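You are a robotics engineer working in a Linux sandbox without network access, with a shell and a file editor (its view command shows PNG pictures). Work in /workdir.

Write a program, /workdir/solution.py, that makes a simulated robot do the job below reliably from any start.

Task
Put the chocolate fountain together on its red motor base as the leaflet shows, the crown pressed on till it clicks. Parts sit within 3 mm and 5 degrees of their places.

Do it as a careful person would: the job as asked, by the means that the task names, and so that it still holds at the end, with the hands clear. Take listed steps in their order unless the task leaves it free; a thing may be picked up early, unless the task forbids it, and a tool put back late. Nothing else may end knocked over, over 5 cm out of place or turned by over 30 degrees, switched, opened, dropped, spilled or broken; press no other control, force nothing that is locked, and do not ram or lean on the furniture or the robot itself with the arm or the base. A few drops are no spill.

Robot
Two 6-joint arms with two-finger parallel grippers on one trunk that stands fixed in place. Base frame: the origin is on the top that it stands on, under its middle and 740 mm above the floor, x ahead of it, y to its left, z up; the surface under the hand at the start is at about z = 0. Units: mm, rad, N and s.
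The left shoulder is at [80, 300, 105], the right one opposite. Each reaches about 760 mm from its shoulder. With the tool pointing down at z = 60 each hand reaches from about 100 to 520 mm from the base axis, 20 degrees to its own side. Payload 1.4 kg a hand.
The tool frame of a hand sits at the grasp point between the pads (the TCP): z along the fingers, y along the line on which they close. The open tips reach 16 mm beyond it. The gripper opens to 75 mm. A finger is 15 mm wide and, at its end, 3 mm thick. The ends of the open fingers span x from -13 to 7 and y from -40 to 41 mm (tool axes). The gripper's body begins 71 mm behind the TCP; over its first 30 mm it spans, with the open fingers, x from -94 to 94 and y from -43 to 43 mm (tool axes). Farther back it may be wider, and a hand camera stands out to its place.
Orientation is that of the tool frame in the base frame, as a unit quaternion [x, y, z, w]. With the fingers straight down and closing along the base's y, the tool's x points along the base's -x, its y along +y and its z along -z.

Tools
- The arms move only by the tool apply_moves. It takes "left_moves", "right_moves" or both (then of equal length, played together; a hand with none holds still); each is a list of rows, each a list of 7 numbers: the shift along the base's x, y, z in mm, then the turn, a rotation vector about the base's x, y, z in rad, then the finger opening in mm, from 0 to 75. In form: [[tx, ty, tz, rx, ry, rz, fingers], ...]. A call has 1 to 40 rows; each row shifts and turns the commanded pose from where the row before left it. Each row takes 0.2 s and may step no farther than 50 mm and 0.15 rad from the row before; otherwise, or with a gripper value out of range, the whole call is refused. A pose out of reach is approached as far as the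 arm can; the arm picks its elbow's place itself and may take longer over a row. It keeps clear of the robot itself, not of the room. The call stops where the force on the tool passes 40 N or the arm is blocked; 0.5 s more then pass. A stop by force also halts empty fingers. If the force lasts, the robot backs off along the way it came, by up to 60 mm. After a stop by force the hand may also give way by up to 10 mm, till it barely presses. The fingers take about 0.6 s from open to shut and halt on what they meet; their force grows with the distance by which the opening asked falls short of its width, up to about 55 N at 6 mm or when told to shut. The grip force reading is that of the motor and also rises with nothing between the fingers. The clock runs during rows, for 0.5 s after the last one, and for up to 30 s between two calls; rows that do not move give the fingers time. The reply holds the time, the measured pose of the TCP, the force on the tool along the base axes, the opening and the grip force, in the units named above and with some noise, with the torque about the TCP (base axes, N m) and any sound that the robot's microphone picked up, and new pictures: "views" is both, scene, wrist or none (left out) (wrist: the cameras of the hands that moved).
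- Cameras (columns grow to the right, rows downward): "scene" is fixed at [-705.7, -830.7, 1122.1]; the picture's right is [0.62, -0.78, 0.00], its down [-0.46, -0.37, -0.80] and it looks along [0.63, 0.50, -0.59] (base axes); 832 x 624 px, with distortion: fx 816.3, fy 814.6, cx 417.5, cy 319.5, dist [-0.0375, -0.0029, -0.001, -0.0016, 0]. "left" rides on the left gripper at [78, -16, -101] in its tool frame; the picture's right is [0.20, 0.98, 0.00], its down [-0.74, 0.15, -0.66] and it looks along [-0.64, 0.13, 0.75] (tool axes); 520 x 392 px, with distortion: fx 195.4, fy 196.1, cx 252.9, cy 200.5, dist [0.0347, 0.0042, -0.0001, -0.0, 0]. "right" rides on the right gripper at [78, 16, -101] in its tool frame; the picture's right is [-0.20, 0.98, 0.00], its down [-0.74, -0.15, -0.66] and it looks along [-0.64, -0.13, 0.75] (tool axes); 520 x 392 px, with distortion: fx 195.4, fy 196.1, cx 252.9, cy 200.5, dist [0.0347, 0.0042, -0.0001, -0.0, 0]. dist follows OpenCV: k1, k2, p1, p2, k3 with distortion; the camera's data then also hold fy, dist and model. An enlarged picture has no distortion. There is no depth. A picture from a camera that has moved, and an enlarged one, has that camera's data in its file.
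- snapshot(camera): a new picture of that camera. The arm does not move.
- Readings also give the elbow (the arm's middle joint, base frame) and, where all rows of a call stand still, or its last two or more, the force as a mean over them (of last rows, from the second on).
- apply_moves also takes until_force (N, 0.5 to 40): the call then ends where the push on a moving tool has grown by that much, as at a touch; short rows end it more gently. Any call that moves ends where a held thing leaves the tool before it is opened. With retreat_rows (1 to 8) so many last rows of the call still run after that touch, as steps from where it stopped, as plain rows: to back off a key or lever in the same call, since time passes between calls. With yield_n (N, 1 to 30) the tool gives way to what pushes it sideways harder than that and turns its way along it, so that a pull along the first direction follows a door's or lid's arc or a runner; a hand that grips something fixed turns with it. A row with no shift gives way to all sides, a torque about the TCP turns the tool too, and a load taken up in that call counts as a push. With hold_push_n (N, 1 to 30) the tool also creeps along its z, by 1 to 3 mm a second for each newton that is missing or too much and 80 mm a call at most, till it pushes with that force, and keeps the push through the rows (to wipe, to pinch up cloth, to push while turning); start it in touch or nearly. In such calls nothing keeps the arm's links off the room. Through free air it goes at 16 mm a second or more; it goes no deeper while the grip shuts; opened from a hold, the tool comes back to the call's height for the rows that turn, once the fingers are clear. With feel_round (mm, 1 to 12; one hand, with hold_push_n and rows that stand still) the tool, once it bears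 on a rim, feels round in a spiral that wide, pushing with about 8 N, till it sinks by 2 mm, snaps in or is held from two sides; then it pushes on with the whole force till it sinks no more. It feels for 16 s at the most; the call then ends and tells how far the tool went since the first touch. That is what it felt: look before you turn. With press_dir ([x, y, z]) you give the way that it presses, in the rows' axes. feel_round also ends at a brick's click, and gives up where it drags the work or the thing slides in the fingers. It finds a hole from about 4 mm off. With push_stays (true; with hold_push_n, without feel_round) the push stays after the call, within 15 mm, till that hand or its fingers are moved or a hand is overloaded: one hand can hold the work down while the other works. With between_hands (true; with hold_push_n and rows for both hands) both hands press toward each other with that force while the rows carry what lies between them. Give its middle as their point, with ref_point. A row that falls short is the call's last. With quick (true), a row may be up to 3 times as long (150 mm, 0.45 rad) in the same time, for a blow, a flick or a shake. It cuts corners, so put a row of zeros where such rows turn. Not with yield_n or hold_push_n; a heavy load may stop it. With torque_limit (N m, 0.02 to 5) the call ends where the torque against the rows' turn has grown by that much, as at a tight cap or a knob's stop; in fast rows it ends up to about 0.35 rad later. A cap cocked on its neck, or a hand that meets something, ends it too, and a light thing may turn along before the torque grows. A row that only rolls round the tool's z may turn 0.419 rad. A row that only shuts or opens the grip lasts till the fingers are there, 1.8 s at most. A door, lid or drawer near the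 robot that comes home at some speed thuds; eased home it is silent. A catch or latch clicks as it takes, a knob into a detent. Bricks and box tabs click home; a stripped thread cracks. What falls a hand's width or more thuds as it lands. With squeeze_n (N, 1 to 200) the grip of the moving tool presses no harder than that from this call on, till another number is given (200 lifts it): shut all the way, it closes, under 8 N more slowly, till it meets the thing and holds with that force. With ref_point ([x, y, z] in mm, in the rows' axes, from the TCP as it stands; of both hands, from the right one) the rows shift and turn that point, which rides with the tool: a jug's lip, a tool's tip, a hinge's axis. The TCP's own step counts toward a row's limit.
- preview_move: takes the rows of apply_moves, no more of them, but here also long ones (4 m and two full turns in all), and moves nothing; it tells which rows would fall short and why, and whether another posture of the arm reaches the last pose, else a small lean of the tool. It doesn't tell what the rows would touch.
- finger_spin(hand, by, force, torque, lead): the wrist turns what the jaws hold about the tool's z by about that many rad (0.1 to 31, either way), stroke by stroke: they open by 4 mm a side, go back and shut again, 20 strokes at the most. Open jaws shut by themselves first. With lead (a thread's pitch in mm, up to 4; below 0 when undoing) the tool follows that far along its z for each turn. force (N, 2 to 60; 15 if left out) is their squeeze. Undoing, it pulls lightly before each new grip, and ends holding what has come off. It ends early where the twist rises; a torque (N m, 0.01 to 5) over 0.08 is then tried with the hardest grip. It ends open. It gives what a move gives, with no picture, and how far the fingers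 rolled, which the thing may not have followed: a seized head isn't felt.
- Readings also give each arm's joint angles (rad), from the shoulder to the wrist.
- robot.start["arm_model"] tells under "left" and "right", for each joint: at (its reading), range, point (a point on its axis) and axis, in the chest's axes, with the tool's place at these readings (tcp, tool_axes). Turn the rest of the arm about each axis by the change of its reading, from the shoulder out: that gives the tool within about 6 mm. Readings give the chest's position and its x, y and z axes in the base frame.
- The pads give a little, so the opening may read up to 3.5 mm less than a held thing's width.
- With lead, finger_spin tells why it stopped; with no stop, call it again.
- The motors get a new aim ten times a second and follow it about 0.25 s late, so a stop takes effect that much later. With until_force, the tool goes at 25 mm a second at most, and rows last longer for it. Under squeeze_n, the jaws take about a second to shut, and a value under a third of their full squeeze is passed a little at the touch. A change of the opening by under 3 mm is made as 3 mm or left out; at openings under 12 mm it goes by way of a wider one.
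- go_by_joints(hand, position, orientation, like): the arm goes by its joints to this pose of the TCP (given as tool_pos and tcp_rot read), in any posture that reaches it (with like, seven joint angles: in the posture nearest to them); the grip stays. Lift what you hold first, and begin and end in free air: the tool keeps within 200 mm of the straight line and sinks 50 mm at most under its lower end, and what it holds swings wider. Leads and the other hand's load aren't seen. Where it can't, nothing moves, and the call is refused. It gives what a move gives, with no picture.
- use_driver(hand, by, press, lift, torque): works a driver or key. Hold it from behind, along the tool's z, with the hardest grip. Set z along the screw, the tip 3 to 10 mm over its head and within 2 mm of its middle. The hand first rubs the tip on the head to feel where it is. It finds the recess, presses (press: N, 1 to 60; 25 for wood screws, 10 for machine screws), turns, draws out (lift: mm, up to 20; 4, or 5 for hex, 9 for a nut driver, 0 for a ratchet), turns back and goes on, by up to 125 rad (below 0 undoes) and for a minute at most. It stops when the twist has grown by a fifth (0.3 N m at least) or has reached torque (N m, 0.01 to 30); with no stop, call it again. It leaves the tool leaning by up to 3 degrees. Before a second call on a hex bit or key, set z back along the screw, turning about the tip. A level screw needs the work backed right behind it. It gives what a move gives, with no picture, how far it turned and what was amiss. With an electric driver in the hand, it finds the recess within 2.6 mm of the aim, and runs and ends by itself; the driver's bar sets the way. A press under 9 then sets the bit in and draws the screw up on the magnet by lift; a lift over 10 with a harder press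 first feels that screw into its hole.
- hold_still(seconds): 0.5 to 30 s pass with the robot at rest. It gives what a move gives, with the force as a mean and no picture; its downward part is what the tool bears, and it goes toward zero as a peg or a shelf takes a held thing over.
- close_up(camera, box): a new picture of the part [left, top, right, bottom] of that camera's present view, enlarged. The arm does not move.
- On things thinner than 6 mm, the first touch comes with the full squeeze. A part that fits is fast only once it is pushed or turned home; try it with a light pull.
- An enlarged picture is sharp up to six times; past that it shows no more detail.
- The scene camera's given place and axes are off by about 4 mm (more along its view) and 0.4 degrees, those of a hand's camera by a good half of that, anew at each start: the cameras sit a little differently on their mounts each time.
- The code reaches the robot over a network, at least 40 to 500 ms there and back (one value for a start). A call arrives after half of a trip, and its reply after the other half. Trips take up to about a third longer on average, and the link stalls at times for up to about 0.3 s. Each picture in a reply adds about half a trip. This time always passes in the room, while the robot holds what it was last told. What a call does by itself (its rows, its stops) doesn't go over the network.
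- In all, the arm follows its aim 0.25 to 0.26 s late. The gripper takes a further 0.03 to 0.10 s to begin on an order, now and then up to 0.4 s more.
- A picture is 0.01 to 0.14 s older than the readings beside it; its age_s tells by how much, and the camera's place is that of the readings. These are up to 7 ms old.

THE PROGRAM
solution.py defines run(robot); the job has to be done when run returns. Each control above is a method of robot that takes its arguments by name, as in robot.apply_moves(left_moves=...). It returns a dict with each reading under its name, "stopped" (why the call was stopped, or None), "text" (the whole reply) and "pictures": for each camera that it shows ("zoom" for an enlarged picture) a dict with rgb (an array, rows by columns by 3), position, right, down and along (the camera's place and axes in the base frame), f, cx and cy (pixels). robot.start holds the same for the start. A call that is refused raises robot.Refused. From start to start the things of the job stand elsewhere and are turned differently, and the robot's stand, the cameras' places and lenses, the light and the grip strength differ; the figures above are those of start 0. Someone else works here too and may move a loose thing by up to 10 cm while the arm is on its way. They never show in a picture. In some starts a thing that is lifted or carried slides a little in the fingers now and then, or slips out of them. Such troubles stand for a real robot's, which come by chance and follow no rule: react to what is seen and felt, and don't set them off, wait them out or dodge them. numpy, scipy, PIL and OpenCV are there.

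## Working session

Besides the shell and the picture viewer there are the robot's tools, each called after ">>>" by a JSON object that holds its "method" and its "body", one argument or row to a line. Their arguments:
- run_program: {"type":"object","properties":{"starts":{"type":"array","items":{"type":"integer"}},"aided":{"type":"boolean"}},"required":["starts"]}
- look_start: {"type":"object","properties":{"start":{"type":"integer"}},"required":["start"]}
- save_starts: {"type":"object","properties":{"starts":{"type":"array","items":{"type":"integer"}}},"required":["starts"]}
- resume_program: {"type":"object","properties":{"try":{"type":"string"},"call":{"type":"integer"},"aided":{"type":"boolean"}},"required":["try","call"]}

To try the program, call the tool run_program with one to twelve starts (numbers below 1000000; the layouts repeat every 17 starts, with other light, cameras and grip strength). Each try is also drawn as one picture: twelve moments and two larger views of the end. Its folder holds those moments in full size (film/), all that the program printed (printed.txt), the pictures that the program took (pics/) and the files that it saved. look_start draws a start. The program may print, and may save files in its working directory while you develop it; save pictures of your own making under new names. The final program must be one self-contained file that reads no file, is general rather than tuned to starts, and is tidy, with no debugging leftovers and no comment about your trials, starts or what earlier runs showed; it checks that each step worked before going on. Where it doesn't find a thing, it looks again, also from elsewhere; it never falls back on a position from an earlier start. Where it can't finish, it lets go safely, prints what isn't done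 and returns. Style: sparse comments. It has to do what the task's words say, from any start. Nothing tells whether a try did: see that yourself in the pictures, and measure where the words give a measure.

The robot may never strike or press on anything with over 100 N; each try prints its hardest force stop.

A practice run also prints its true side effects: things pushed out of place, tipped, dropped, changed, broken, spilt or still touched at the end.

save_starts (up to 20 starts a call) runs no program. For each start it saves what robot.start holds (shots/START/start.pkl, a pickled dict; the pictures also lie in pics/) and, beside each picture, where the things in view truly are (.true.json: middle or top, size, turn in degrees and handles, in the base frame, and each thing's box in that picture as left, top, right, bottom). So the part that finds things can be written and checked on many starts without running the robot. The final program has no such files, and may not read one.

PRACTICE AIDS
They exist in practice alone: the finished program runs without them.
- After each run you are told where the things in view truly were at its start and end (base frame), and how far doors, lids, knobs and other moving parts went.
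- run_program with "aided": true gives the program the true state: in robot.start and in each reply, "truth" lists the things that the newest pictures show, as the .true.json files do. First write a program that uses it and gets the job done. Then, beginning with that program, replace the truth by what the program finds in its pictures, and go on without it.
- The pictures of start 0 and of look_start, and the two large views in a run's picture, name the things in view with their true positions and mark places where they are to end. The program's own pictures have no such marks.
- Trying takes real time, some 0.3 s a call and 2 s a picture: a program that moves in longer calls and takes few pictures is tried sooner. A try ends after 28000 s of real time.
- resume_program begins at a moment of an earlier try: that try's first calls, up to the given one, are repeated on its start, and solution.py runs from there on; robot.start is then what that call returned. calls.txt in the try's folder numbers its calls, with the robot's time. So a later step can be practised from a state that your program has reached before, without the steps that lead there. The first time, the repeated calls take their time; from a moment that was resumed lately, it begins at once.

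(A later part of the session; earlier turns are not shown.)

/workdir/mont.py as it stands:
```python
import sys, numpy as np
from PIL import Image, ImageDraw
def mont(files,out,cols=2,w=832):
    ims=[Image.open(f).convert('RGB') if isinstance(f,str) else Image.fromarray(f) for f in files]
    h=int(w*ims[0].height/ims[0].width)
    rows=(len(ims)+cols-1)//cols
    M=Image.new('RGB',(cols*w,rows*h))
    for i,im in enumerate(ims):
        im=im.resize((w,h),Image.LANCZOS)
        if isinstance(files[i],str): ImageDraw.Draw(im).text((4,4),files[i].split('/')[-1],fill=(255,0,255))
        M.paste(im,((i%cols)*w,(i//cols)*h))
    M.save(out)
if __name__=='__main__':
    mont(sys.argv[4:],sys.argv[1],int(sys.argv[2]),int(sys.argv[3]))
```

```bash
cd /workdir && cat src/l_job.py src/m_run.py dev/devlog.py dev/build.py dev/wrap.py dev/lg.py dev/sm.py dev/show.py dev/at.py dev/ed.py
```

```text
class Job(Handler):
    """Builds the fountain."""
    ATTEMPTS = 12

    def __init__(self, robot):
        super().__init__(robot)
        self.clicked, self.unseen = False, 0

    def placings(self, load, R):
        """For each of the tool's axes R: its way down onto the fountain."""
        step = STEPS[load.name]
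        P, R = pose_for(load, self.parts[step.support].body.foot, UP, R)
        return P[:, None] + np.outer(np.linspace(step.hover + 12, step.seat, 4), UP), R

    def best_placing(self, arm, part, load, grip):
        lines, R = self.placings(load, hand_rotation(HEADINGS, np.arccos(-load.axis[2])))
        merit = self.space(arm, [part], self.stack[0].body.foot).merit(lines, R[:, None], grip.open)
        return merit.max(), R[merit.argmax()]

    def finishes(self, part):
        """The arms and grips that can put a part on, with their merits."""
        options = [(self.best_placing(arm, part, grip.load, grip)[0] * 0.9 ** rank * self.whim(), arm, grip)
                   for arm in self.arms for rank, grip in enumerate(STEPS[part.name].grips)]
        return [option for option in options if option[0] > 0]

    def fetch(self, part):
        """Gets a part into a hand that can put it on, if need be by way of another place."""
        for last in (False, False, True):
            finishes = self.finishes(part)
            upright = part.body.axis[2] > 0.7 or part.name == "auger"
            options = [(merit * self.best_grasp(self.around(arm, part), part.body, grip)[0], arm, grip)
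                       for merit, arm, grip in finishes if upright]
            merit, arm, grip = max(options, key=lambda option: option[0], default=(0, None, None))
            if merit > (0 if last or part.on else 0.22 * max(finishes, key=lambda f: f[0], default=[1])[0]):
                self.take(arm, part, grip)
                return arm
            if last or part.on:
                break
            self.relay(part, finishes)
            self.rest()
        raise Trouble("no hand can both take the %s and put it on" % part.name)

    def rest(self):
        for arm in sorted(self.arms, key=lambda arm: norm(level(arm.pose()[0] - self.stack[0].guess.foot))
                          if self.stack[0].guess else 0):
            self.park(arm)

    def watch(self, worker, postures, target):
        """Brings the free hand to where its camera sees a place from another side than the working hand's."""
        arm = self.other(worker)
        heading, distance, dip, skew = combinations(np.arange(24) * np.pi / 12, [190, 225, 270, 330, 400, 480],
                                                    rad([12, 25, 40]), rad([0, -28, 28]))
        eyes = target - distance[:, None] * (polar(heading) * np.cos(dip)[:, None] - np.outer(np.sin(dip), UP))
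        R = hand_rotation(heading + skew, rad(73) - dip)
        P = eyes - R @ arm.camera.pivot
        merit = self.space(arm, postures=list(postures)).merit(P[:, None], R[:, None], 75)
        own = bearing(-worker.pose(postures[0])[1][:, 1]) + np.pi / 2
        merit *= (0.3 + np.abs(np.sin(heading - own))) * np.minimum(225 / distance, 0.95) ** 0.7 * np.cos(dip) * np.cos(skew) ** 3
        points = target + np.array([25 * polar(a) + z * UP for a in (0.0, 2.1, 4.2) for z in (-40, -15, 10)])
        blockers = [MAST, *worker.blockers(postures[len(postures) // 3])]
        merit[np.argsort(-merit)[80:]] = 0
        for i in np.flatnonzero(merit > 0):
            merit[i] *= self.whim() * (1 - np.any([b.blocks(points, eyes[i]) for b in blockers], 0).mean())
        for i in np.argsort(-merit)[:4]:
            goal = arm.solve(P[i], R[i])[0]
            if merit[i] > 0.01 and self.space(arm).route(goal, 75) is not None:
                arm.width = 75
                self.travel(arm, goal)
                return [arm.camera]
        return []

    def offset(self, part):
        """A part's height on its support, its sideways error where it goes in, and its lean."""
        step = STEPS[part.name]
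        body, support = part.body, self.parts[step.support].body
        height = (body.foot - support.foot) @ support.axis
        probe = step.mouth + max(step.gates[-1][0] - height, 0) * (part.name == "auger")
        return height, level(body.at(probe) - support.at(height + probe)), norm(body.axis - support.axis)

    def observe(self, cameras, part, near=False):
        support = self.parts[STEPS[part.name].support]
        part.loosen(0.3)
        support.rock()
        focus = support.body.at(support.body.shape.height) if near and part.name == "auger" else None
        there, held = zip(*(self.look(camera, support, part, focus=focus) for camera in cameras))
        self.unseen = 0 if any(held) else self.unseen + (False in held)
        if self.unseen > 2:
            raise Trouble("the %s has shifted in the fingers" % part.name)
        return any(there)

    def split(self, arm, v):
        """A level vector's shares along and across an arm's plane."""
        return (v @ about(UP, arm.q[0]))[:2]

    def shift(self, arm, height, along=0.0, across=0.0, straighten=False, free=True):
        """Takes the load to a height, and along and across the arm's plane, with as few joints as will do."""
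        (p, R), body, now = arm.pose(), arm.load.body, self.offset(arm.load)[0]
        centre, ahead = body.at(STEPS[body.name].mouth), polar(arm.q[0])
        side, lean = np.cross(UP, ahead), swing(body.axis, UP)
        turn = about(UP, across / ((centre - arm.chain.foot) @ ahead)) @ rot(lean if straighten else side * (lean @ side))
        goal = centre + along * ahead + across * side + (height - now) * UP
        arm.glide(goal + turn @ (p - centre), turn @ R, stride=5, free=free)

    def pass_gate(self, arm, cameras, gate, room):
        """Lines the load up just above an edge and lowers it past; returns whether it got through."""
        part, step = arm.load, STEPS[arm.load.name]
        bias, misses, tries = -0.4, 0, 0
        for i in range(60):
            self.observe(cameras, part, i % 4 > 0)
            height, error, lean = self.offset(part)
            if height < gate - 3 and norm(error) > 8:
                raise Trouble("the %s went past the fountain" % part.name)
            if height < gate - 3:
                return True
            along, across = self.split(arm, error) - [bias, 0]
            allowed = (0.55 * room + 0.04 * misses) * (1 + 0.1 * tries)
            upright = norm(level(part.body.axis)) < 0.02 + 0.002 * tries
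            self.trace(part, gate)
            if height > gate + 3 + 3 * room or abs(across) > allowed or abs(along) > allowed + 0.4 or not upright:
                self.shift(arm, max(gate + 2.5, height - 30), -along, -across * (abs(across) > allowed), not upright)
                tries += 1
                continue
            self.shift(arm, gate - 7, free=False)
            height, error, _ = self.offset(part)
            self.trace(part, -gate)
            if height < gate - 3:
                self.observe(cameras, part, True)
                height, error, _ = self.offset(part)
            if height < gate - 3:
                if norm(error) > 8:
                    continue
                return True
            if step.guided and gate == step.gates[-1][0]:
                return False
            slide = self.split(arm, error)[0]
            misses, tries = misses + 1, 0
            bias = -np.sign(slide) * (0.9, 0.3, 1.4, -0.3)[misses % 4 - 1]
            self.shift(arm, gate + 2.5, bias - slide)
        raise Trouble("the %s would not go on" % part.name)

    def find_pin(self, arm, cameras):
        """Dabs the auger about inside the tower until its socket sinks over the drive pin."""
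        part = arm.load
        for i in range(30):
            if i % 6 == 0:
                self.observe(cameras, part)
            aim = self.stack[0].body.foot + 0.6 * np.sqrt(i) * polar(2.4 * i)
            askew = norm(level(part.body.axis)) > 0.012
            self.shift(arm, PIN + 3, *self.split(arm, aim - part.body.foot), askew, free=False)
            self.shift(arm, PIN - 8, free=False)
            self.trace(part, i)
            if self.offset(part)[0] < PIN - 4:
                self.observe(cameras, part)
                if self.offset(part)[0] < PIN - 3.5:
                    return
        raise Trouble("the auger would not go on its pin")

    def threaded(self, part):
        height, error, _ = self.offset(part)
        return norm(error) < 12 and height < STEPS[part.name].hover + 5

    def put_on(self, arm):
        part, step = arm.load, STEPS[arm.load.name]
        support, R, threaded = self.parts[step.support], arm.pose()[1], self.threaded(part)
        if not threaded:
            merit, R = self.best_placing(arm, part, part.local, arm.grip)
            if merit <= 0:
                raise Trouble("the %s cannot be brought over the fountain" % part.name)
        lines, R = self.placings(part.local, R[None])
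        postures = arm.solve(lines[0], np.repeat(R, lines.shape[1], 0))[0]
        if not threaded:
            self.travel(arm, postures[0])
        cameras = self.watch(arm, postures, support.body.at(step.gates[0][0] + step.mouth)) + [arm.camera, self.scene]
        self.unseen = 0
        if not any([self.observe(cameras, part) for _ in range(2)]):
            raise Lost(self.stack[0])
        if not threaded:
            arm.glide(*pose_for(part.local, support.body.at(step.hover), UP, R[0]))
        if all(self.pass_gate(arm, cameras, *gate) for gate in step.gates):
            while self.offset(part)[0] > step.stop + 45:
                self.shift(arm, self.offset(part)[0] - 30)
                self.observe(cameras, part)
                height, error, _ = self.offset(part)
                self.trace(part, 1)
                self.shift(arm, height - 5, *self.split(arm, -error), norm(level(part.body.axis)) > 0.015)
            if part.name == "auger":
                self.checkpoint("pin")
                self.find_pin(arm, cameras)
            self.shift(arm, step.stop, free=False)
        self.trace(part, 0)
        return cameras

    def press(self, arm):
        """Presses the crown down harder and harder until it clicks."""
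        self.checkpoint("press")
        arm.fingers(0, squeeze_n=200)
        rest = arm.command
        for force in (4, 8, 12, 16, 20, 24, 28, 31, 34, 37):
            if not self.snapped(arm):
                arm.push(rest, arm.load.body.middle, force)
                self.trace(arm.load, force)
        arm.push(rest, arm.load.body.middle, 0)

    def snapped(self, arm):
        self.clicked = self.clicked or "snap" in arm.heard or "click" in arm.heard
        return self.clicked

    def inspect(self, part, cameras):
        """Tells whether a part is in its place on the fountain, or None if it is not on it at all."""
        step, support = STEPS[part.name], self.parts[STEPS[part.name].support]
        part.put(Body(part.name, step.seat * UP), Part.SEATED, 1.5, support)
        support.rock()
        for camera in cameras:
            self.look(camera, support, doubts=(0,))
        choices = [Body(part.name, support.body.at(height), support.body.axis) for height in step.rests]
        best, views = self.likeliest(part, cameras, choices)
        if best is None:
            return None
        part.put(Body(part.name, step.rests[best] * UP), Part.ASKEW, 1.0 if part.name == "auger" else 1.5, support)
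        for camera, view in views:
            self.measure(camera, view, part, (0, 2.5))
        self.trace(part, -1)
        height, error, lean = self.offset(part)
        if abs(height - step.seat) > 2.8 or norm(error) > 6 or lean > 0.075:
            return False
        part.put(Body(part.name, step.seat * UP), Part.SEATED, 1.5, support)
        for camera, view in views:
            self.measure(camera, view, part, (0,))
        return True

    def search(self, part):
        """Looks for a part on the fountain, then on the table; tells whether it is in its place."""
        step, foot = STEPS[part.name], self.stack[0].body.foot
        idle = max(self.arms, key=lambda arm: abs(norm(arm.chain.foot - foot) - 480))
        cameras = self.watch(idle, [idle.q], self.parts[step.support].body.at(step.gates[-1][0] + step.mouth))
        placed = self.inspect(part, cameras + [self.scene])
        if placed is None and not self.find([part]):
            self.stack[0].lost = bool(self.stack[1:])
            raise Trouble("the %s is nowhere to be seen" % part.name)
        return placed

    def attempt(self, part):
        """One go at a part; it returns only with the part in its place."""
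        step = STEPS[part.name]
        if self.stack[0].lost and not self.find_fountain():
            raise Trouble("the motor base is nowhere to be seen")
        if not part.lost and not part.on and self.look(self.scene, part)[0] is False:
            part.lost = True
        if part.lost and self.search(part) and (part.name != "crown" or self.clicked):
            return
        self.rest()
        arm = self.fetch(part)
        arm.heard = ""
        cameras = self.put_on(arm)
        if part.name == "crown":
            self.press(arm)
        self.let_go(arm, Body(part.name, step.seat * UP), Part.SEATED, self.parts[step.support])
        if not self.inspect(part, cameras) or part.name == "crown" and not self.snapped(arm):
            raise Lost(part)

    def recover(self, trouble):
        """Empties the hands and takes them out of the way."""
        self.setbacks += 1
        if isinstance(trouble, Lost):
            trouble.part.lost = True
        for arm in self.arms:
            if arm.load:
                self.check_load(arm)
            part = arm.load
            if part and self.threaded(part):
                step, height = STEPS[part.name], self.offset(part)[0]
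                if height < step.rests[-1] + 3:
                    self.snapped(arm)
                    self.let_go(arm, Body(part.name, height * UP), Part.ASKEW, self.parts[step.support])
                    part.lost = True
                else:
                    self.shift(arm, step.hover + 12, free=False)
            if arm.load:
                self.put_aside(arm)
            elif arm.width < 75:
                arm.fingers(max(arm.width, arm.grip.open))
                self.withdraw(arm)
                arm.width = 75
        self.rest()

    def install(self, part):
        self.setbacks, trouble = 0, None
        for _ in range(self.ATTEMPTS):
            try:
                if trouble:
                    self.recover(trouble)
                self.attempt(part)
                break
            except Trouble as new:
                trouble = new
            self.note("TROUBLE", trouble)
        else:
            raise trouble
        self.stack.append(part)
        self.rest()

    def give_up(self):
        for _ in range(3):
            try:
                return self.recover(None)
            except (Trouble, self.robot.Refused):
                pass

    def survey(self):
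        self.rise()
        self.find(list(self.parts.values()), first=True)
        corners = [arm.chain.foot for arm in self.arms] + [point for part in self.known() for point in part.body.cloud(25)]
        self.borders = ConvexHull(np.array(corners)[:, :2]).equations

    def trace(self, *a):
        pass

    def note(self, *a):
        pass

    def checkpoint(self, tag):
        pass
def run(robot):
    job = Job(robot)
    try:
        job.survey()
        for name in STEPS:
            job.install(job.parts[name])
        print("The fountain is put together and its crown has clicked.")
    except (Trouble, robot.Refused) as trouble:
        job.give_up()
        left = [name for name in STEPS if job.parts[name] not in job.stack]
        print("Stopped, because %s. Not put on: %s." % (trouble, ", ".join(left) or "nothing"))
import sys,os,pickle,time,json,glob,traceback,copy
import built as B
from built import *
np.set_printoptions(precision=1,suppress=True,linewidth=170)
NAMES={'fountain motor base':'base','fountain basin':'basin','fountain tower':'tower','large fountain tier':'large','medium fountain tier':'medium','small fountain tier':'small','fountain auger':'auger','fountain crown':'crown'}
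CFG=json.load(open('/workdir/dev/cfg.json'))
F=open('log.txt','w',buffering=1)
def log(*a): print(*a,file=F)
class Proxy:
    def __init__(s,robot): s.__dict__.update(r=robot,n=0,start=robot.start,truth={})
    def __getattr__(s,k):
        f=getattr(s.r,k)
        if k=='Refused': return f
        def g(**kw):
            s.n+=1;r=f(**kw)
            if r.get('stopped'): log('   STOP',s.n,r['stopped'])
            if r.get('heard'): log('   SOUND',s.n,r['heard'])
            for t in r.get('truth') or []:
                if t['name'] in NAMES: s.truth[NAMES[t['name']]]=t
            return r
        return g
ST={'k':0,'fits':[]}
_fit=B.fit
def fit2(view,bodies,S,others=(),pivot=None):
    m=_fit(view,bodies,S,others,pivot);ST['fits'].append((m,S));return m
B.fit=fit2
_measure=B.Bench.measure
def measure(self,camera,view,part,*a,**k):
    ST['fits']=[];ok=_measure(self,camera,view,part,*a,**k)
    if not hasattr(view,'id'): ST['k']+=1;view.id=ST['k'];view.im=view.rgb.copy()
    log('      pic%d call%d %s %s %s'%(view.id,self.robot.n,camera.name,part.name+'*'*bool(k.get('along')),ok),' | '.join('%.2f n%d s%.0f %s'%(m.score,m.count,m.twist@np.linalg.solve(S,m.twist),m.twist[:3]) for m,S in ST['fits']))
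    self.settle(camera,view)
    L=Outline(view,[part.body],[p.body for p in self.known([part])],np.zeros(3),5.)
    for u in L.uv: cv2.circle(view.im,tuple(np.rint(u*16).astype(int)),12,(0,255,0) if ok else (255,0,255),-1,cv2.LINE_AA,4)
    os.makedirs('v',exist_ok=True);im=view.im.copy();cv2.putText(im,'%d %s'%(view.id,camera.name),(5,18),0,.6,(255,255,0),2);cv2.imwrite('v/%03d.jpg'%view.id,im[...,::-1])
    return ok
B.Bench.measure=measure
def trace(self,part,target):
    height,error,lean=self.offset(part)
    if part.on in self.arms: error=self.split(part.on,error)
    a=part.on if part.on in self.arms else None;t=self.robot.truth.get(part.name)
    log('  %s call%d h %.1f err %s lean %.1f -> %.1f'%(part.name,self.robot.n,height,error[:2],np.degrees(lean),target),*(('F',a.force,'lag',1e3*(a.command-a.q),'grip %.1f'%a.opening) if a else ()),*((t['foot_top_z'],t['tilt']) if t else ()))
B.Job.trace=trace
_play=B.Arm.play
def play(self,*a,**k):
    o=self.opening;l=self.load
    try: _play(self,*a,**k)
    finally:
        if l and abs(self.opening-o)>1.2: log('   OPENING',self.robot.n,o,self.opening)
B.Arm.play=play
B.Job.note=lambda self,*a: log('NOTE',*[np.round(x,2).tolist() if isinstance(x,np.ndarray) else x for x in a],'call',self.robot.n)
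def wrap(cls,name):
    f=getattr(cls,name)
    def g(self,*a,**k):
        d=lambda x: getattr(x,'side',None) or getattr(x,'name',None) or (round(float(x),2) if isinstance(x,float) else '%.0f'%np.degrees(np.arctan2(-x.load.axis[0],-x.load.axis[2])) if isinstance(x,Grip) else '')
        log(name,*[d(x) for x in a],'call',self.robot.n,'t%.0f'%(time.time()-T0));return f(self,*a,**k)
    setattr(cls,name,g)
T0=time.time()
B.Job.ATTEMPTS=CFG.get('attempts',5)
for n in CFG.get('wrap',[]):
    if hasattr(B.Job,n): wrap(B.Job,n)
def save(job,tag):
    r=job.robot;job.robot=None
    for a in job.arms: a.robot=None
    pickle.dump((job,r.n),open('state_%s.pkl'%tag,'wb'));job.robot=r
    for a in job.arms: a.robot=r
    log('SAVED',tag,'call',r.n)
B.Job.checkpoint=save
def main(robot):
    robot=Proxy(robot)
    if CFG.get('raw'): return __import__(CFG['raw']).main(robot,CFG)
    if CFG.get('resume'):
        job,robot.n=pickle.load(open('/workdir/runs/'+CFG['resume'],'rb'));job.robot=robot
        for a in job.arms: a.robot=robot
    else:
        job=Job(robot)
        job.survey()
        log('FOUND',*['%s %s'%(p.name,p.body.middle[:2].round()) for p in job.known()],'call',robot.n)
    try:
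        if CFG.get('exp'): return __import__(CFG['exp']).main(job)
        for n in STEPS:
            if job.parts[n] in job.stack: continue
            save(job,n)
            job.install(job.parts[n])
            if n==CFG.get('last'): break
        print('DONE')
    except Exception as e:
        log(traceback.format_exc());print('FAILED',repr(e))
import glob,sys
src=''.join(open(f).read().rstrip('\n')+'\n\n\n' for f in sorted(glob.glob('/workdir/src/[a-z]_*.py'))).rstrip('\n')+'\n'
open('/workdir/dev/built.py','w').write(src)
if len(sys.argv)>1 and sys.argv[1]=='final': open('/workdir/solution.py','w').write(src)
else: open('/workdir/solution.py','w').write(open('/workdir/dev/wrap.py').read())
import sys,os,pickle,time,json,glob
sys.path.insert(0,'/workdir/dev')
import built as B
from built import *
import devlog
def run(robot):
    devlog.main(robot)
import sys,glob,re
d=sorted(glob.glob('/workdir/runs/%s*'%sys.argv[1]))[0]
for l in open(d+'/log.txt'):
    l=l.rstrip()
    if l.startswith('      pic'):
        if ('True' in l or 'None' in l) and '-p' not in sys.argv: continue
    if re.match(r' *[~^]|  File|    [a-z]|Traceback|SAVED|install|watch|let_go|put_on',l): continue
    l=re.sub(r' F \[.*grip \S+','',l) if '-f' not in sys.argv else l
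    print(re.sub(r' +',' ',l)[:170])
import sys,glob,re
for d in sorted(glob.glob('/workdir/runs/%s*'%sys.argv[1])):
    out=[];n=0;last=None;fal=0
    for l in open(d+'/log.txt'):
        l=l.strip();w=l.split()
        if l.startswith('pic'): fal+=' False ' in l;continue
        if len(w)>1 and w[1].startswith('call') and w[2]=='h': n+=1;continue
        if l.startswith('take'): out.append('%s:%s%s@%s'%(w[2][:3],w[1][0],w[3],w[5]))
        elif l.startswith('set_down'): out.append('>')
        elif l.startswith('NOTE TROUBLE') or l.startswith('STOP') or l.startswith('OPENING') or l.startswith('SOUND') or 'Error' in l: out.append('['+l.replace('NOTE TROUBLE ','')[:70]+']')
        elif l.startswith('NOTE'): out.append('(%d%s)'%(n,' F%d'%fal if fal>2 else ''));n=fal=0
        elif l.startswith('find') or l.startswith('search'): out.append(w[0]);
        elif l.startswith('FOUND'): out.append('%d'%l.count('['));fal=0
    print(d.split('/')[-1],' '.join(out))
import sys,glob
sys.path.insert(0,'/workdir')
from mont import mont
d=sorted(glob.glob('/workdir/runs/%s*'%sys.argv[1]))[0];ids=[int(a) for a in sys.argv[2:]]
mont(['%s/v/%03d.jpg'%(d,i) for i in ids],'/workdir/pics/a.png',min(len(ids),4 if len(ids)>6 else 3),480 if len(ids)>6 else 520)
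import sys,re,glob
sys.path.insert(0,'/workdir')
from mont import mont
out=[]
for spec in sys.argv[1:]:
    run,a,b=spec.split(':');d=sorted(glob.glob('/workdir/runs/%s'%run))[0]
    for l in open(d+'/log.txt'):
        m=re.match(r' +pic(\d+) call(\d+) ',l)
        if m and int(a)<=int(m[2])<=int(b):
            f='%s/v/%03d.jpg'%(d,int(m[1]))
            if f not in out: out.append(f)
mont(out,'/workdir/pics/a.png',3,520)
def sub(f,a,b):
    f='/workdir/src/'+f if '/' not in f else f
    s=open(f).read();assert s.count(a)==1,(f,a,s.count(a));open(f,'w').write(s.replace(a,b))
```

```bash
cd /workdir && python dev/sm.py 038 | cut -c1-900; ls runs/038_start9; python dev/lg.py 038_start9 | tail -70 | cut -c1-200
```

```text
038_start11 find 8 bas:l20@22 (7) tow:r50@77 (11) lar:l44@146 (11) med:l42@212 [STOP 232 stopped in row 13 (left hand): the held thing left the tool; ] [SOUND 232 thud] [OPENING 232 43.5 28.8] [the medium slipped in the fingers call 232] search (1) find med:l42@244 (8) sma:r35@303 [the small is not where it should be call 308] search (1) find sma:r35@321 > sma:l42@347 (4) aug:l90@392 > aug:r90@422 (9) [the auger is not where it should be call 476] search (1) cro:l42@488 [STOP 501 stopped in row 18 (left hand): the held thing left the tool; ] [SOUND 501 thud] [OPENING 501 39.2 0.0] [the crown slipped in the fingers call 501] search (1) find cro:l6@526 > cro:l42@558 [the crown would not go on call 872] (103) search (0) [no hand can both take the crown and put it on call 886] [no hand can both take the crown and put it on call 886] [no hand can both take the crown and put it on call 886]
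038_start12 find 8 bas:l20@22 (9) tow:r42@84 (6) lar:l48@139 (13) med:l42@213 (8) sma:l42@269 (18) aug:l90@358 [the auger would not go on call 660] (101) > aug:l80@685 [the auger would not go on call 997] (103) > aug:l90@1022 (9) cro:l42@1092 [SOUND 1147 snap] (13)
038_start13 find 8 bas:r30@22 (6) tow:r42@75 (13) lar:l20@150 > [STOP 164 stopped in row 12 (left hand): the held thing left the tool; ] [OPENING 164 49.1 0.0] [the large slipped in the fingers call 164] search (1) find lar:r48@177 (10) med:r6@243 > med:r42@273 (8) sma:r42@328 (7) aug:l90@380 (25) cro:r48@500 [SOUND 559 snap] (16)
038_start14 find 8 bas:l20@22 (9) tow:l42@92 (9) lar:l44@155 (11) med:l42@217 (8) sma:l42@272 [STOP 287 stopped in row 14 (left hand): the held thing left the tool; ] [SOUND 287 thud] [OPENING 287 38.6 17.8] [the small slipped in the fingers call 287] search (1) find sma:l42@305 (7) aug:l-70@368 > aug:r90@397 (10 F4) cro:l42@474 [SOUND 536 snap] (15)
038_start15 find 8 bas:l30@22 (6) tow:r42@73 (31) lar:l48@204 (14 F3) med:l42@278 (9 F3) sma:l42@334 (10 F3) aug:l-90@403 > aug:l80@433 [the auger would not go on call 741] (107) > aug:l90@762 (27) cro:l42@887 [the crown is not where it should be call 892] search (1) find cro:l48@914 [SOUND 1007 snap] (23)
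038_start16 find 8 bas:r30@22 (6) tow:r42@73 (9 F9) lar:r6@132 > lar:l48@162 (11 F3) med:r42@228 (8) sma:r42@287 (5) aug:l90@331 (24) cro:r42@449 [SOUND 503 snap] (14)
038_start4 find 8 bas:l30@22 (6) tow:r50@73 (15) lar:l48@148 (12) med:l48@218 (10) sma:r54@289 (12) aug:l80@359 (10) cro:l42@437 [SOUND 519 snap] (21)
038_start6 find 8 bas:l30@22 (7) tow:r58@77 (13) lar:r35@151 > [STOP 168 stopped in row 9 (right hand): the held thing left the tool; ] [OPENING 168 48.5 33.6] [the large slipped in the fingers call 168] search (1) find lar:l44@180 [the large is not where it should be call 185] search (0) find lar:r20@193 > lar:l44@222 (10) med:l42@288 (9) sma:l42@349 (6) aug:l80@400 (18) cro:l42@498 [SOUND 555 snap] (14)
038_start8 find 8 bas:l30@22 (5) tow:r58@69 (10) lar:l48@137 (12) med:l42@207 (12) sma:l42@277 (15) aug:l-90@358 > aug:l80@390 (8) cro:l42@456 [SOUND 543 snap] (23)
038_start9 find 8 bas:l30@22 (7) tow:r42@79 (12) search (1) find lar:l48@161 (10) med:l42@232 (9) sma:l42@286 (7) aug:l90@340 > aug:l90@369 [the auger would not go on call 671] (101 F4) > aug:l90@693 [STOP 888 stopped in row 6 (left hand): the arm was blocked; the comman] [the left arm was stopped: stopped in row 6 (left hand): the arm was bl] (54) > [STOP 909 stopped in row 6 (left hand): the force on the tool passed it] [the left arm was stopped: stopped in row 6 (left hand): the force on t] search (0 F9) find [STOP 920 stopped in row 5 (left hand): the force on the tool passed it] [the left arm was stopped: stopped in row 5 (left hand): the force on t] search (0) find [STOP 928 stopped in row 3 (left hand): the force on the tool passed it] [the left arm was stopped: stopped in row 3 (left hand): the force on t]
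calls.txt
film
film.png
log.txt
pics
printed.txt
solution.py
state_auger.pkl
state_basin.pkl
state_large.pkl
state_medium.pkl
state_small.pkl
state_tower.pkl
v
 auger call761 h 158.3 err [-1.1 -0. ] lean 0.5 -> 154.0 [228.0, 388.0] 0
 auger call762 h 154.0 err [ 0.6 -0.2] lean 1.2 -> -154.0 [223.0, 383.0] 1
 auger call766 h 154.7 err [-1. 0.1] lean 0.7 -> 154.0 [227.0, 387.0] 0
 auger call767 h 153.7 err [-0.4 -0.5] lean 1.3 -> -154.0 [223.0, 383.0] 1
 auger call771 h 158.7 err [-1.2 -1.1] lean 0.6 -> 154.0 [228.0, 388.0] 0
 auger call772 h 154.3 err [-0. -1.4] lean 1.3 -> -154.0 [223.0, 383.0] 1
 auger call776 h 155.4 err [ 0.1 -1.5] lean 0.6 -> 154.0 [227.0, 387.0] 0
 auger call780 h 157.9 err [1.2 0.3] lean 0.5 -> 154.0 [228.0, 388.0] 0
 auger call781 h 154.7 err [ 2.9 -0.1] lean 1.3 -> -154.0 [223.0, 383.0] 1
 auger call785 h 157.9 err [0.5 0.1] lean 0.6 -> 154.0 [227.0, 387.0] 0
 auger call786 h 155.2 err [ 2.5 -0.8] lean 1.3 -> -154.0 [223.0, 383.0] 1
 auger call790 h 156.8 err [-1.2 -0.6] lean 0.7 -> 154.0 [226.0, 386.0] 0
 auger call791 h 155.4 err [ 0.7 -0.5] lean 1.6 -> -154.0 [223.0, 383.0] 1
 auger call795 h 157.4 err [-0.2 -0.7] lean 0.8 -> 154.0 [227.0, 387.0] 0
 auger call796 h 155.1 err [ 1.4 -0.6] lean 1.6 -> -154.0 [223.0, 383.0] 1
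 auger call800 h 156.9 err [-1.6 -0.6] lean 0.8 -> 154.0 [226.0, 387.0] 0
 auger call801 h 155.2 err [ 0.4 -0.8] lean 1.7 -> -154.0 [223.0, 383.0] 1
 auger call805 h 156.7 err [-1.1 -1.2] lean 0.9 -> 154.0 [226.0, 386.0] 0
 auger call806 h 155.3 err [ 1.1 -1. ] lean 1.7 -> -154.0 [223.0, 383.0] 1
 auger call810 h 157.0 err [-1.1 -1.7] lean 0.9 -> 154.0 [226.0, 386.0] 0
 auger call814 h 154.6 err [-0.5 -1.3] lean 0.7 -> 154.0 [226.0, 386.0] 0
 auger call815 h 151.5 err [-0.1 -2. ] lean 0.9 -> -154.0 [223.0, 383.0] 0
 auger call819 h 160.8 err [-1.6 -3.1] lean 0.4 -> 154.0 [231.0, 391.0] 0
 auger call823 h 154.7 err [ 1.2 -0.4] lean 0.3 -> 154.0 [226.0, 386.0] 0
 auger call824 h 152.5 err [ 3. -0.] lean 0.9 -> -154.0 [223.0, 383.0] 0
 auger call828 h 158.5 err [-1.5 0. ] lean 0.4 -> 154.0 [229.0, 389.0] 0
 auger call829 h 153.3 err [1.2 0.2] lean 1.1 -> -154.0 [223.0, 383.0] 1
 auger call833 h 154.4 err [0.9 0.2] lean 0.9 -> 154.0 [227.0, 388.0] 0
 auger call834 h 150.7 err [3.3 0.1] lean 0.9 -> -154.0 [223.0, 383.0] 0
 pic517 call839 right tower False 0.40 n75 s2 [ 0.5 0. -0.2]
 auger call841 h 152.4 err [17.1 1.9] lean 6.2 -> 1.0 [223.0, 384.0] 5
 auger call846 h 152.0 err [15. 2.] lean 5.7 -> 1.0 [223.0, 385.0] 5
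 auger call851 h 152.9 err [3.6 2.9] lean 1.6 -> 1.0 [223.0, 383.0] 2
 auger call856 h 152.6 err [3.8 3.4] lean 1.5 -> 1.0 [223.0, 383.0] 2
 auger call861 h 152.9 err [4.4 4.1] lean 2.5 -> 1.0 [223.0, 384.0] 3
 auger call866 h 153.2 err [4.4 3.8] lean 3.7 -> 1.0 [222.0, 384.0] 4
 auger call871 h 151.8 err [7.5 2.7] lean 5.3 -> 1.0 [222.0, 384.0] 5
 auger call876 h 151.3 err [8.4 2.3] lean 5.0 -> 1.0 [222.0, 384.0] 3
 auger call881 h 151.2 err [9.1 1.9] lean 5.1 -> 1.0 [222.0, 384.0] 3
 auger call886 h 150.8 err [8.1 2.1] lean 5.0 -> 1.0 [222.0, 384.0] 3
 STOP 888 stopped in row 6 (left hand): the arm was blocked; the commanded pose is now the measured one
NOTE TROUBLE the left arm was stopped: stopped in row 6 (left hand): the arm was blocked; the commanded pose is now the measured one call 888
recover call 888 t1949
NOTE auger [-0.05, 0.33, 0.38, 0.5, 0.05, 0.06, 0.2, 0.03, 0.06, 0.06, 0.02, 0.07, 0.11, 0.15, 0.14] call 892
set_down left auger call 893 t1977
 pic549 call896 left auger False 0.36 n76 s0 [-0.5 0. 0.1] | 0.37 n76 s0 [-0.6 0.1 0.6] | 0.38 n76 s0 [-0.8 0.1 1.5]
 pic550 call897 scene auger False 0.03 n151 s0 [ 0.2 0.3 -0.3] | 0.10 n113 s6 [-4.5 -1.9 -9.3] | 0.08 n71 s2 [-9.1 3.2 2.6]
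 pic551 call899 left auger False 0.34 n73 s2 [-0.4 0.3 -1.1] | 0.36 n73 s1 [-0.4 0.8 -2.4] | 0.40 n79 s0 [-0.8 1.9 2.6]
 pic552 call900 scene auger False 0.03 n172 s0 [ 1.4 1.6 -1.5] | 0.08 n157 s5 [-6.1 -2.8 -6.5] | 0.15 n96 s13 [18.9 -7.1 32.6]
 pic553 call902 left auger False 0.34 n72 s2 [-0.5 0.6 -0.6] | 0.42 n75 s2 [0.4 1.6 2.5] | 0.48 n83 s1 [-0.9 2.1 5.8]
 pic554 call903 scene auger False 0.15 n64 s1 [ 1.5 3.5 -2.4] | 0.13 n44 s2 [-4.2 1.5 -3.7] | 0.19 n78 s5 [-13.5 4.6 3.9]
 pic555 call905 left auger False 0.37 n70 s1 [ 0.8 -0.5 0.7] | 0.40 n76 s1 [-0.2 1. 1.9] | 0.45 n81 s1 [1.3 0.3 8.5]
 pic556 call906 scene auger False 0.20 n34 s0 [-0.3 -0.6 0.5] | 0.18 n34 s0 [ 0. -0.1 0.7] | 0.25 n93 s4 [-17.2 -0.4 -7.3]
 STOP 909 stopped in row 6 (left hand): the force on the tool passed its limit at 40 N (the readings are from after the stop); the commanded pose is now the measured one
NOTE TROUBLE the left arm was stopped: stopped in row 6 (left hand): the force on the tool passed its limit at 40 N (the readings are from after the stop); the commanded 
recover call 909 t2065
 pic557 call914 scene auger False 0.14 n114 s7 [-0.9 4. 2.9] | 0.10 n128 s5 [2. 5.1 1.5] | 0.12 n84 s3 [ 6.7 15.7 -0.2]
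search auger call 914 t2076
NOTE auger [0.06, -0.0] call 919
find call 919 t2091
 STOP 920 stopped in row 5 (left hand): the force on the tool passed its limit at 80 N (the readings are from after the stop); the commanded pose is now the measured one
NOTE TROUBLE the left arm was stopped: stopped in row 5 (left hand): the force on the tool passed its limit at 80 N (the readings are from after the stop); the commanded 
recover call 920 t2096
search auger call 923 t2104
NOTE auger [-0.05, -0.05] call 927
find call 927 t2140
 STOP 928 stopped in row 3 (left hand): the force on the tool passed its limit at 50 N (the readings are from after the stop); the commanded pose is now the measured one
NOTE TROUBLE the left arm was stopped: stopped in row 3 (left hand): the force on the tool passed its limit at 50 N (the readings are from after the stop); the commanded 
built.Trouble: the left arm was stopped: stopped in row 3 (left hand): the force on the tool passed its limit at 50 N (the readings are from after the stop); the commande
```

```bash
cd /workdir && sed -n '870,945p' runs/038_start9/calls.txt | cut -c1-260
```

```text
870 1253.8 s close_up
871 1254.6 s close_up
872 1256.8 s apply_moves
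873 1259.0 s apply_moves
874 1259.4 s close_up
875 1260.2 s close_up
876 1261.0 s close_up
877 1263.2 s apply_moves
878 1265.5 s apply_moves
879 1266.0 s close_up
880 1266.8 s close_up
881 1267.6 s close_up
882 1270.0 s apply_moves
883 1272.2 s apply_moves
884 1272.6 s close_up
885 1273.4 s close_up
886 1274.2 s close_up
887 1276.6 s apply_moves
888 1279.2 s apply_moves
889 1280.6 s apply_moves
890 1281.9 s apply_moves
891 1282.3 s close_up
892 1282.9 s close_up
893 1287.8 s apply_moves
894 1297.3 s apply_moves
895 1298.8 s apply_moves
896 1299.2 s close_up
897 1300.1 s close_up
898 1307.2 s apply_moves
899 1307.6 s close_up
900 1308.5 s close_up
901 1315.3 s apply_moves
902 1315.7 s close_up
903 1316.6 s close_up
904 1324.5 s apply_moves
905 1324.9 s close_up
906 1325.8 s close_up
907 1334.4 s apply_moves
908 1335.9 s apply_moves
909 1338.0 s apply_moves
910 1339.3 s apply_moves
911 1341.8 s apply_moves
912 1348.7 s apply_moves
913 1350.0 s apply_moves
914 1350.4 s close_up
915 1358.2 s apply_moves
916 1358.7 s close_up
917 1360.2 s close_up
918 1361.5 s close_up
919 1362.1 s close_up
920 1364.4 s apply_moves
921 1371.3 s apply_moves
922 1372.5 s apply_moves
923 1373.7 s apply_moves
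924 1380.8 s apply_moves
925 1381.3 s close_up
926 1383.1 s close_up
927 1384.3 s close_up
928 1386.0 s apply_moves
```

View /workdir/runs/038_start9/film.png

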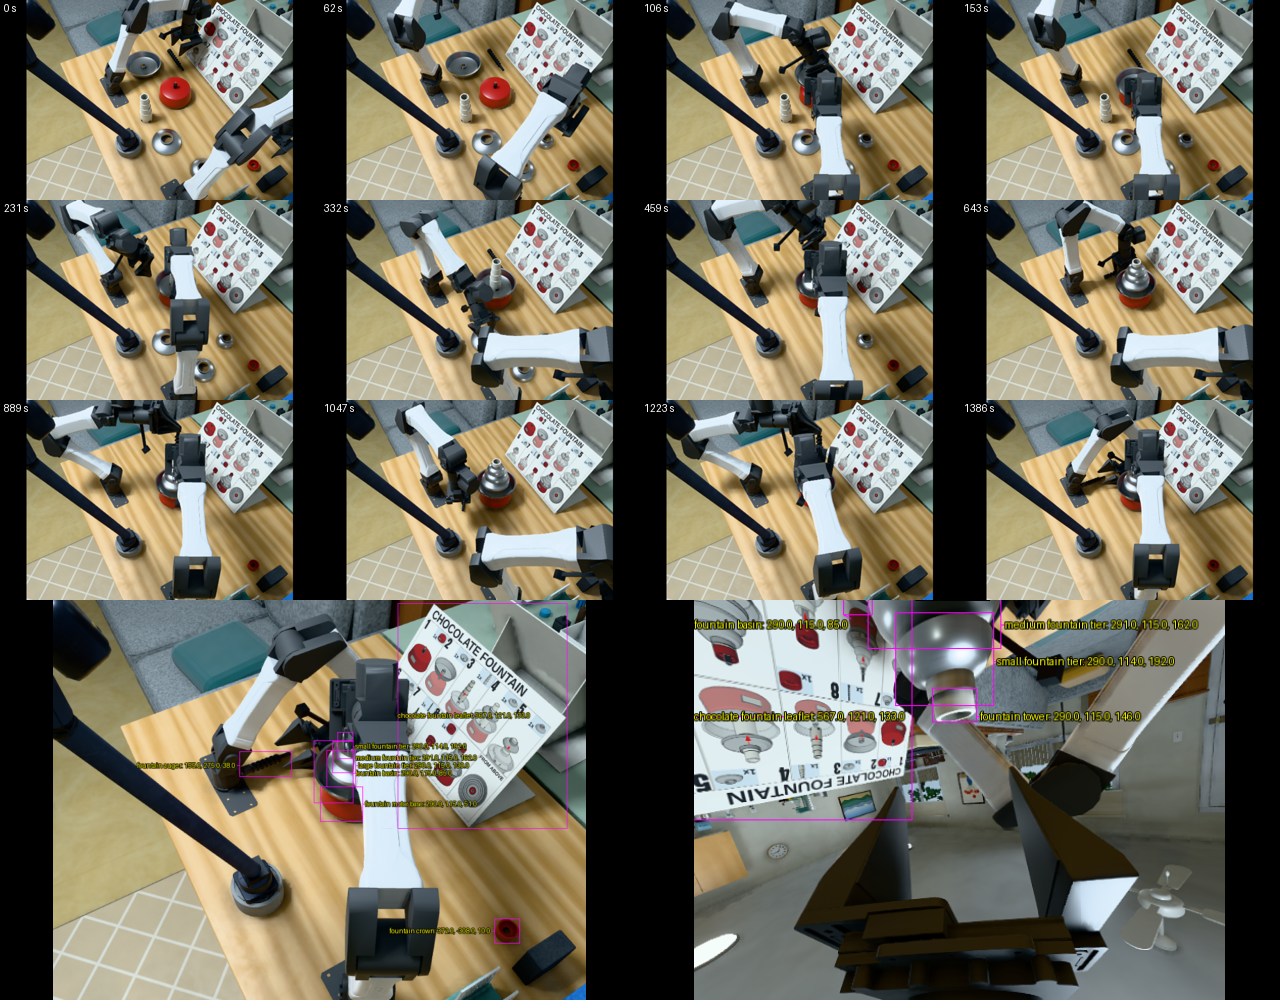

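```bash
cd /workdir && python dev/at.py 038_start9:886:928 && python -c "
from PIL import Image; print(Image.open('pics/a.png').size)"
```

```text
(1560, 2346)
```

View /workdir/pics/a.png

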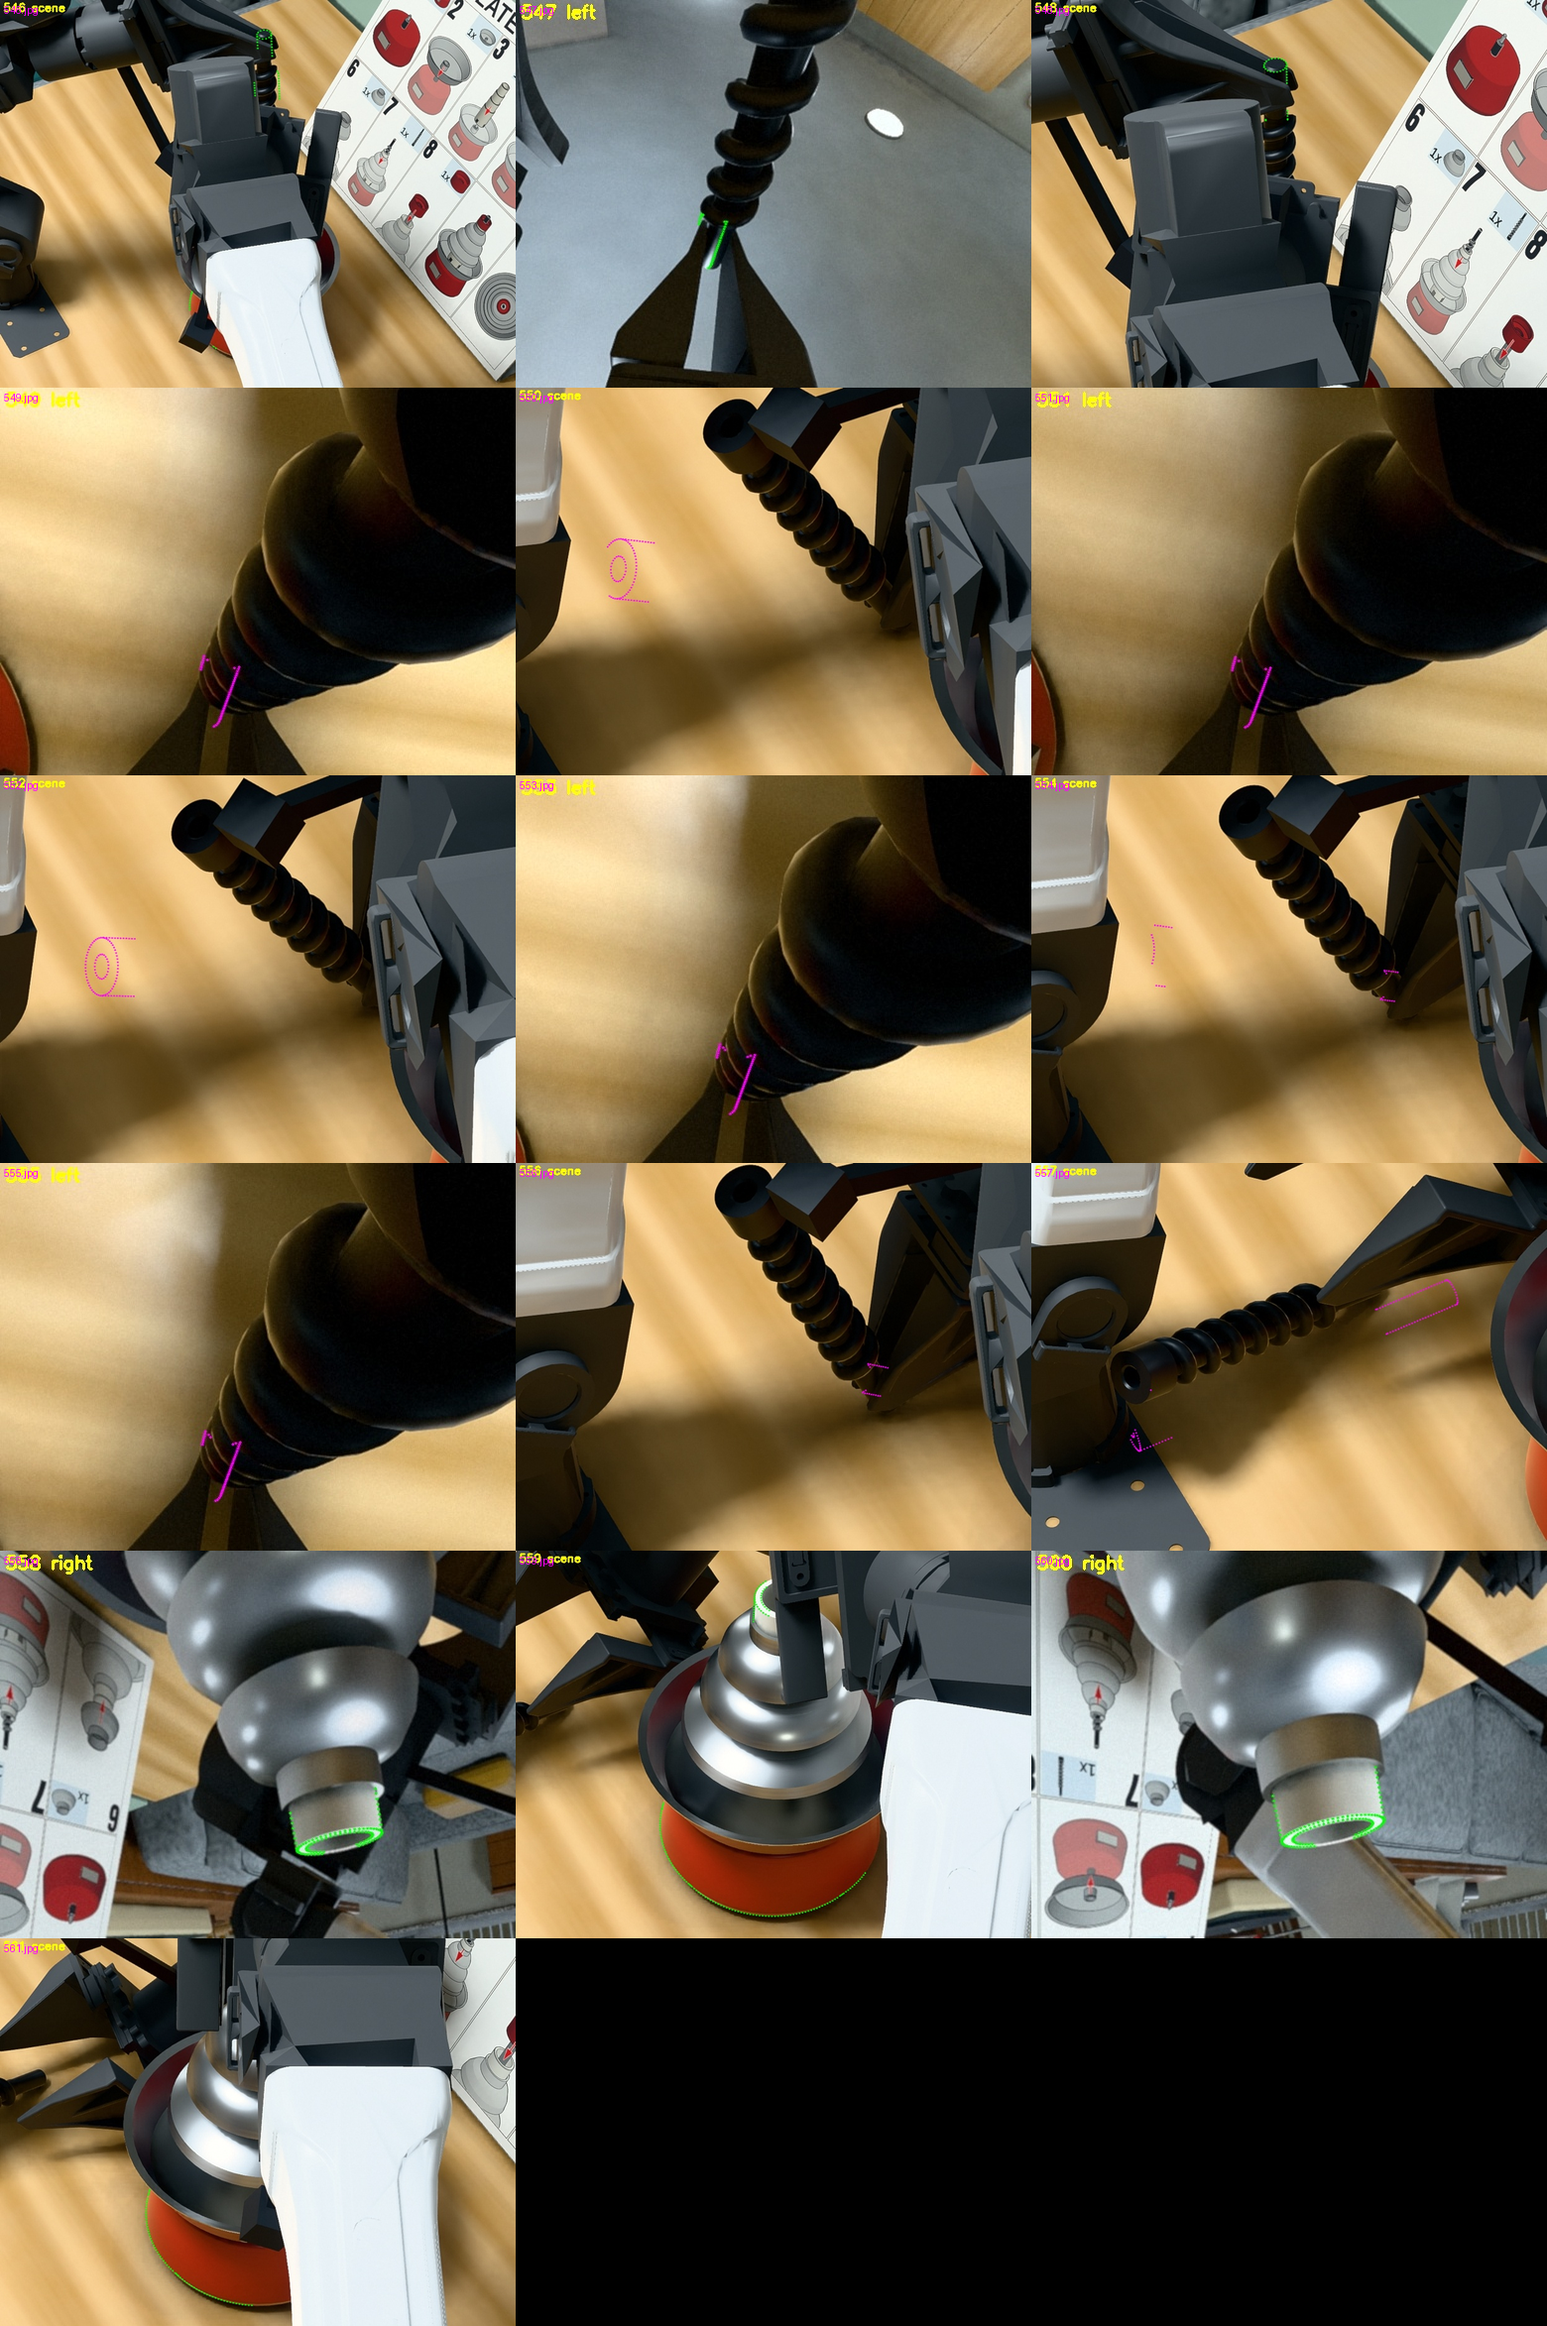

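```bash
cd /workdir && nproc && python dev/at.py 038_start9:746:752 038_start12:400:405 && grep -n "call74[6-9] \|call75[0-2] " runs/038_start9/log.txt | cut -c1-170
```

```text
2
1259:      pic459 call746 scene base* True 0.73 n250 s1 [-0.2 -0.3  0.5]
1260:      pic459 call746 scene tower None 0.00 n0 s0 [0. 0. 0.]
1261:      pic459 call746 scene auger None 0.67 n26 s1 [ 1.4  1.6 -2.6]
1262:  auger call746 h 158.3 err [-0.4  0.5] lean 0.8 -> 154.0 F [ 0.8 -0.3  1.3] lag [ -4.9   2.   11.  -29.3  -0.7   3.7] grip 11.0 [227.0, 387.0] 0
1263:  auger call747 h 154.0 err [2.1 0.8] lean 1.5 -> -154.0 F [ 0.2 -1.4  0.4] lag [ -3.    3.9  11.8 -13.3   2.1   5.4] grip 11.0 [223.0, 383.0] 1
1264:      pic460 call749 right tower True 0.62 n173 s2 [-0.5 -0.4  0.3]
1265:      pic460 call749 right auger True 0.73 n58 s2 [-1.1 -0.4 -1.3]
1266:      pic461 call750 left base* None 0.00 n0 s0 [0. 0. 0.]
1267:      pic461 call750 left tower None 0.00 n0 s0 [0. 0. 0.]
1268:      pic461 call750 left auger None 0.78 n25 s0 [-0.4  0.2  0.4]
1269:      pic462 call751 scene base* True 0.72 n247 s2 [-0.4 -0.4  0.8]
1270:      pic462 call751 scene tower None 0.00 n0 s0 [0. 0. 0.]
1271:      pic462 call751 scene auger None 0.58 n28 s4 [-2.6 -2.4  3.6]
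1272:  auger call751 h 154.8 err [-0.3  0.8] lean 0.8 -> 154.0 F [ 0.7  0.  -0.7] lag [ -1.   10.2 -16.7  -5.   -0.3   3.8] grip 11.0 [227.0, 387.0] 0
1273:  auger call752 h 153.7 err [0.8 1.1] lean 1.2 -> -154.0 F [-0.7 -0.6  1.8] lag [ -5.1   2.4  16.  -23.5   4.6   5. ] grip 11.0 [223.0, 383.0] 1
```

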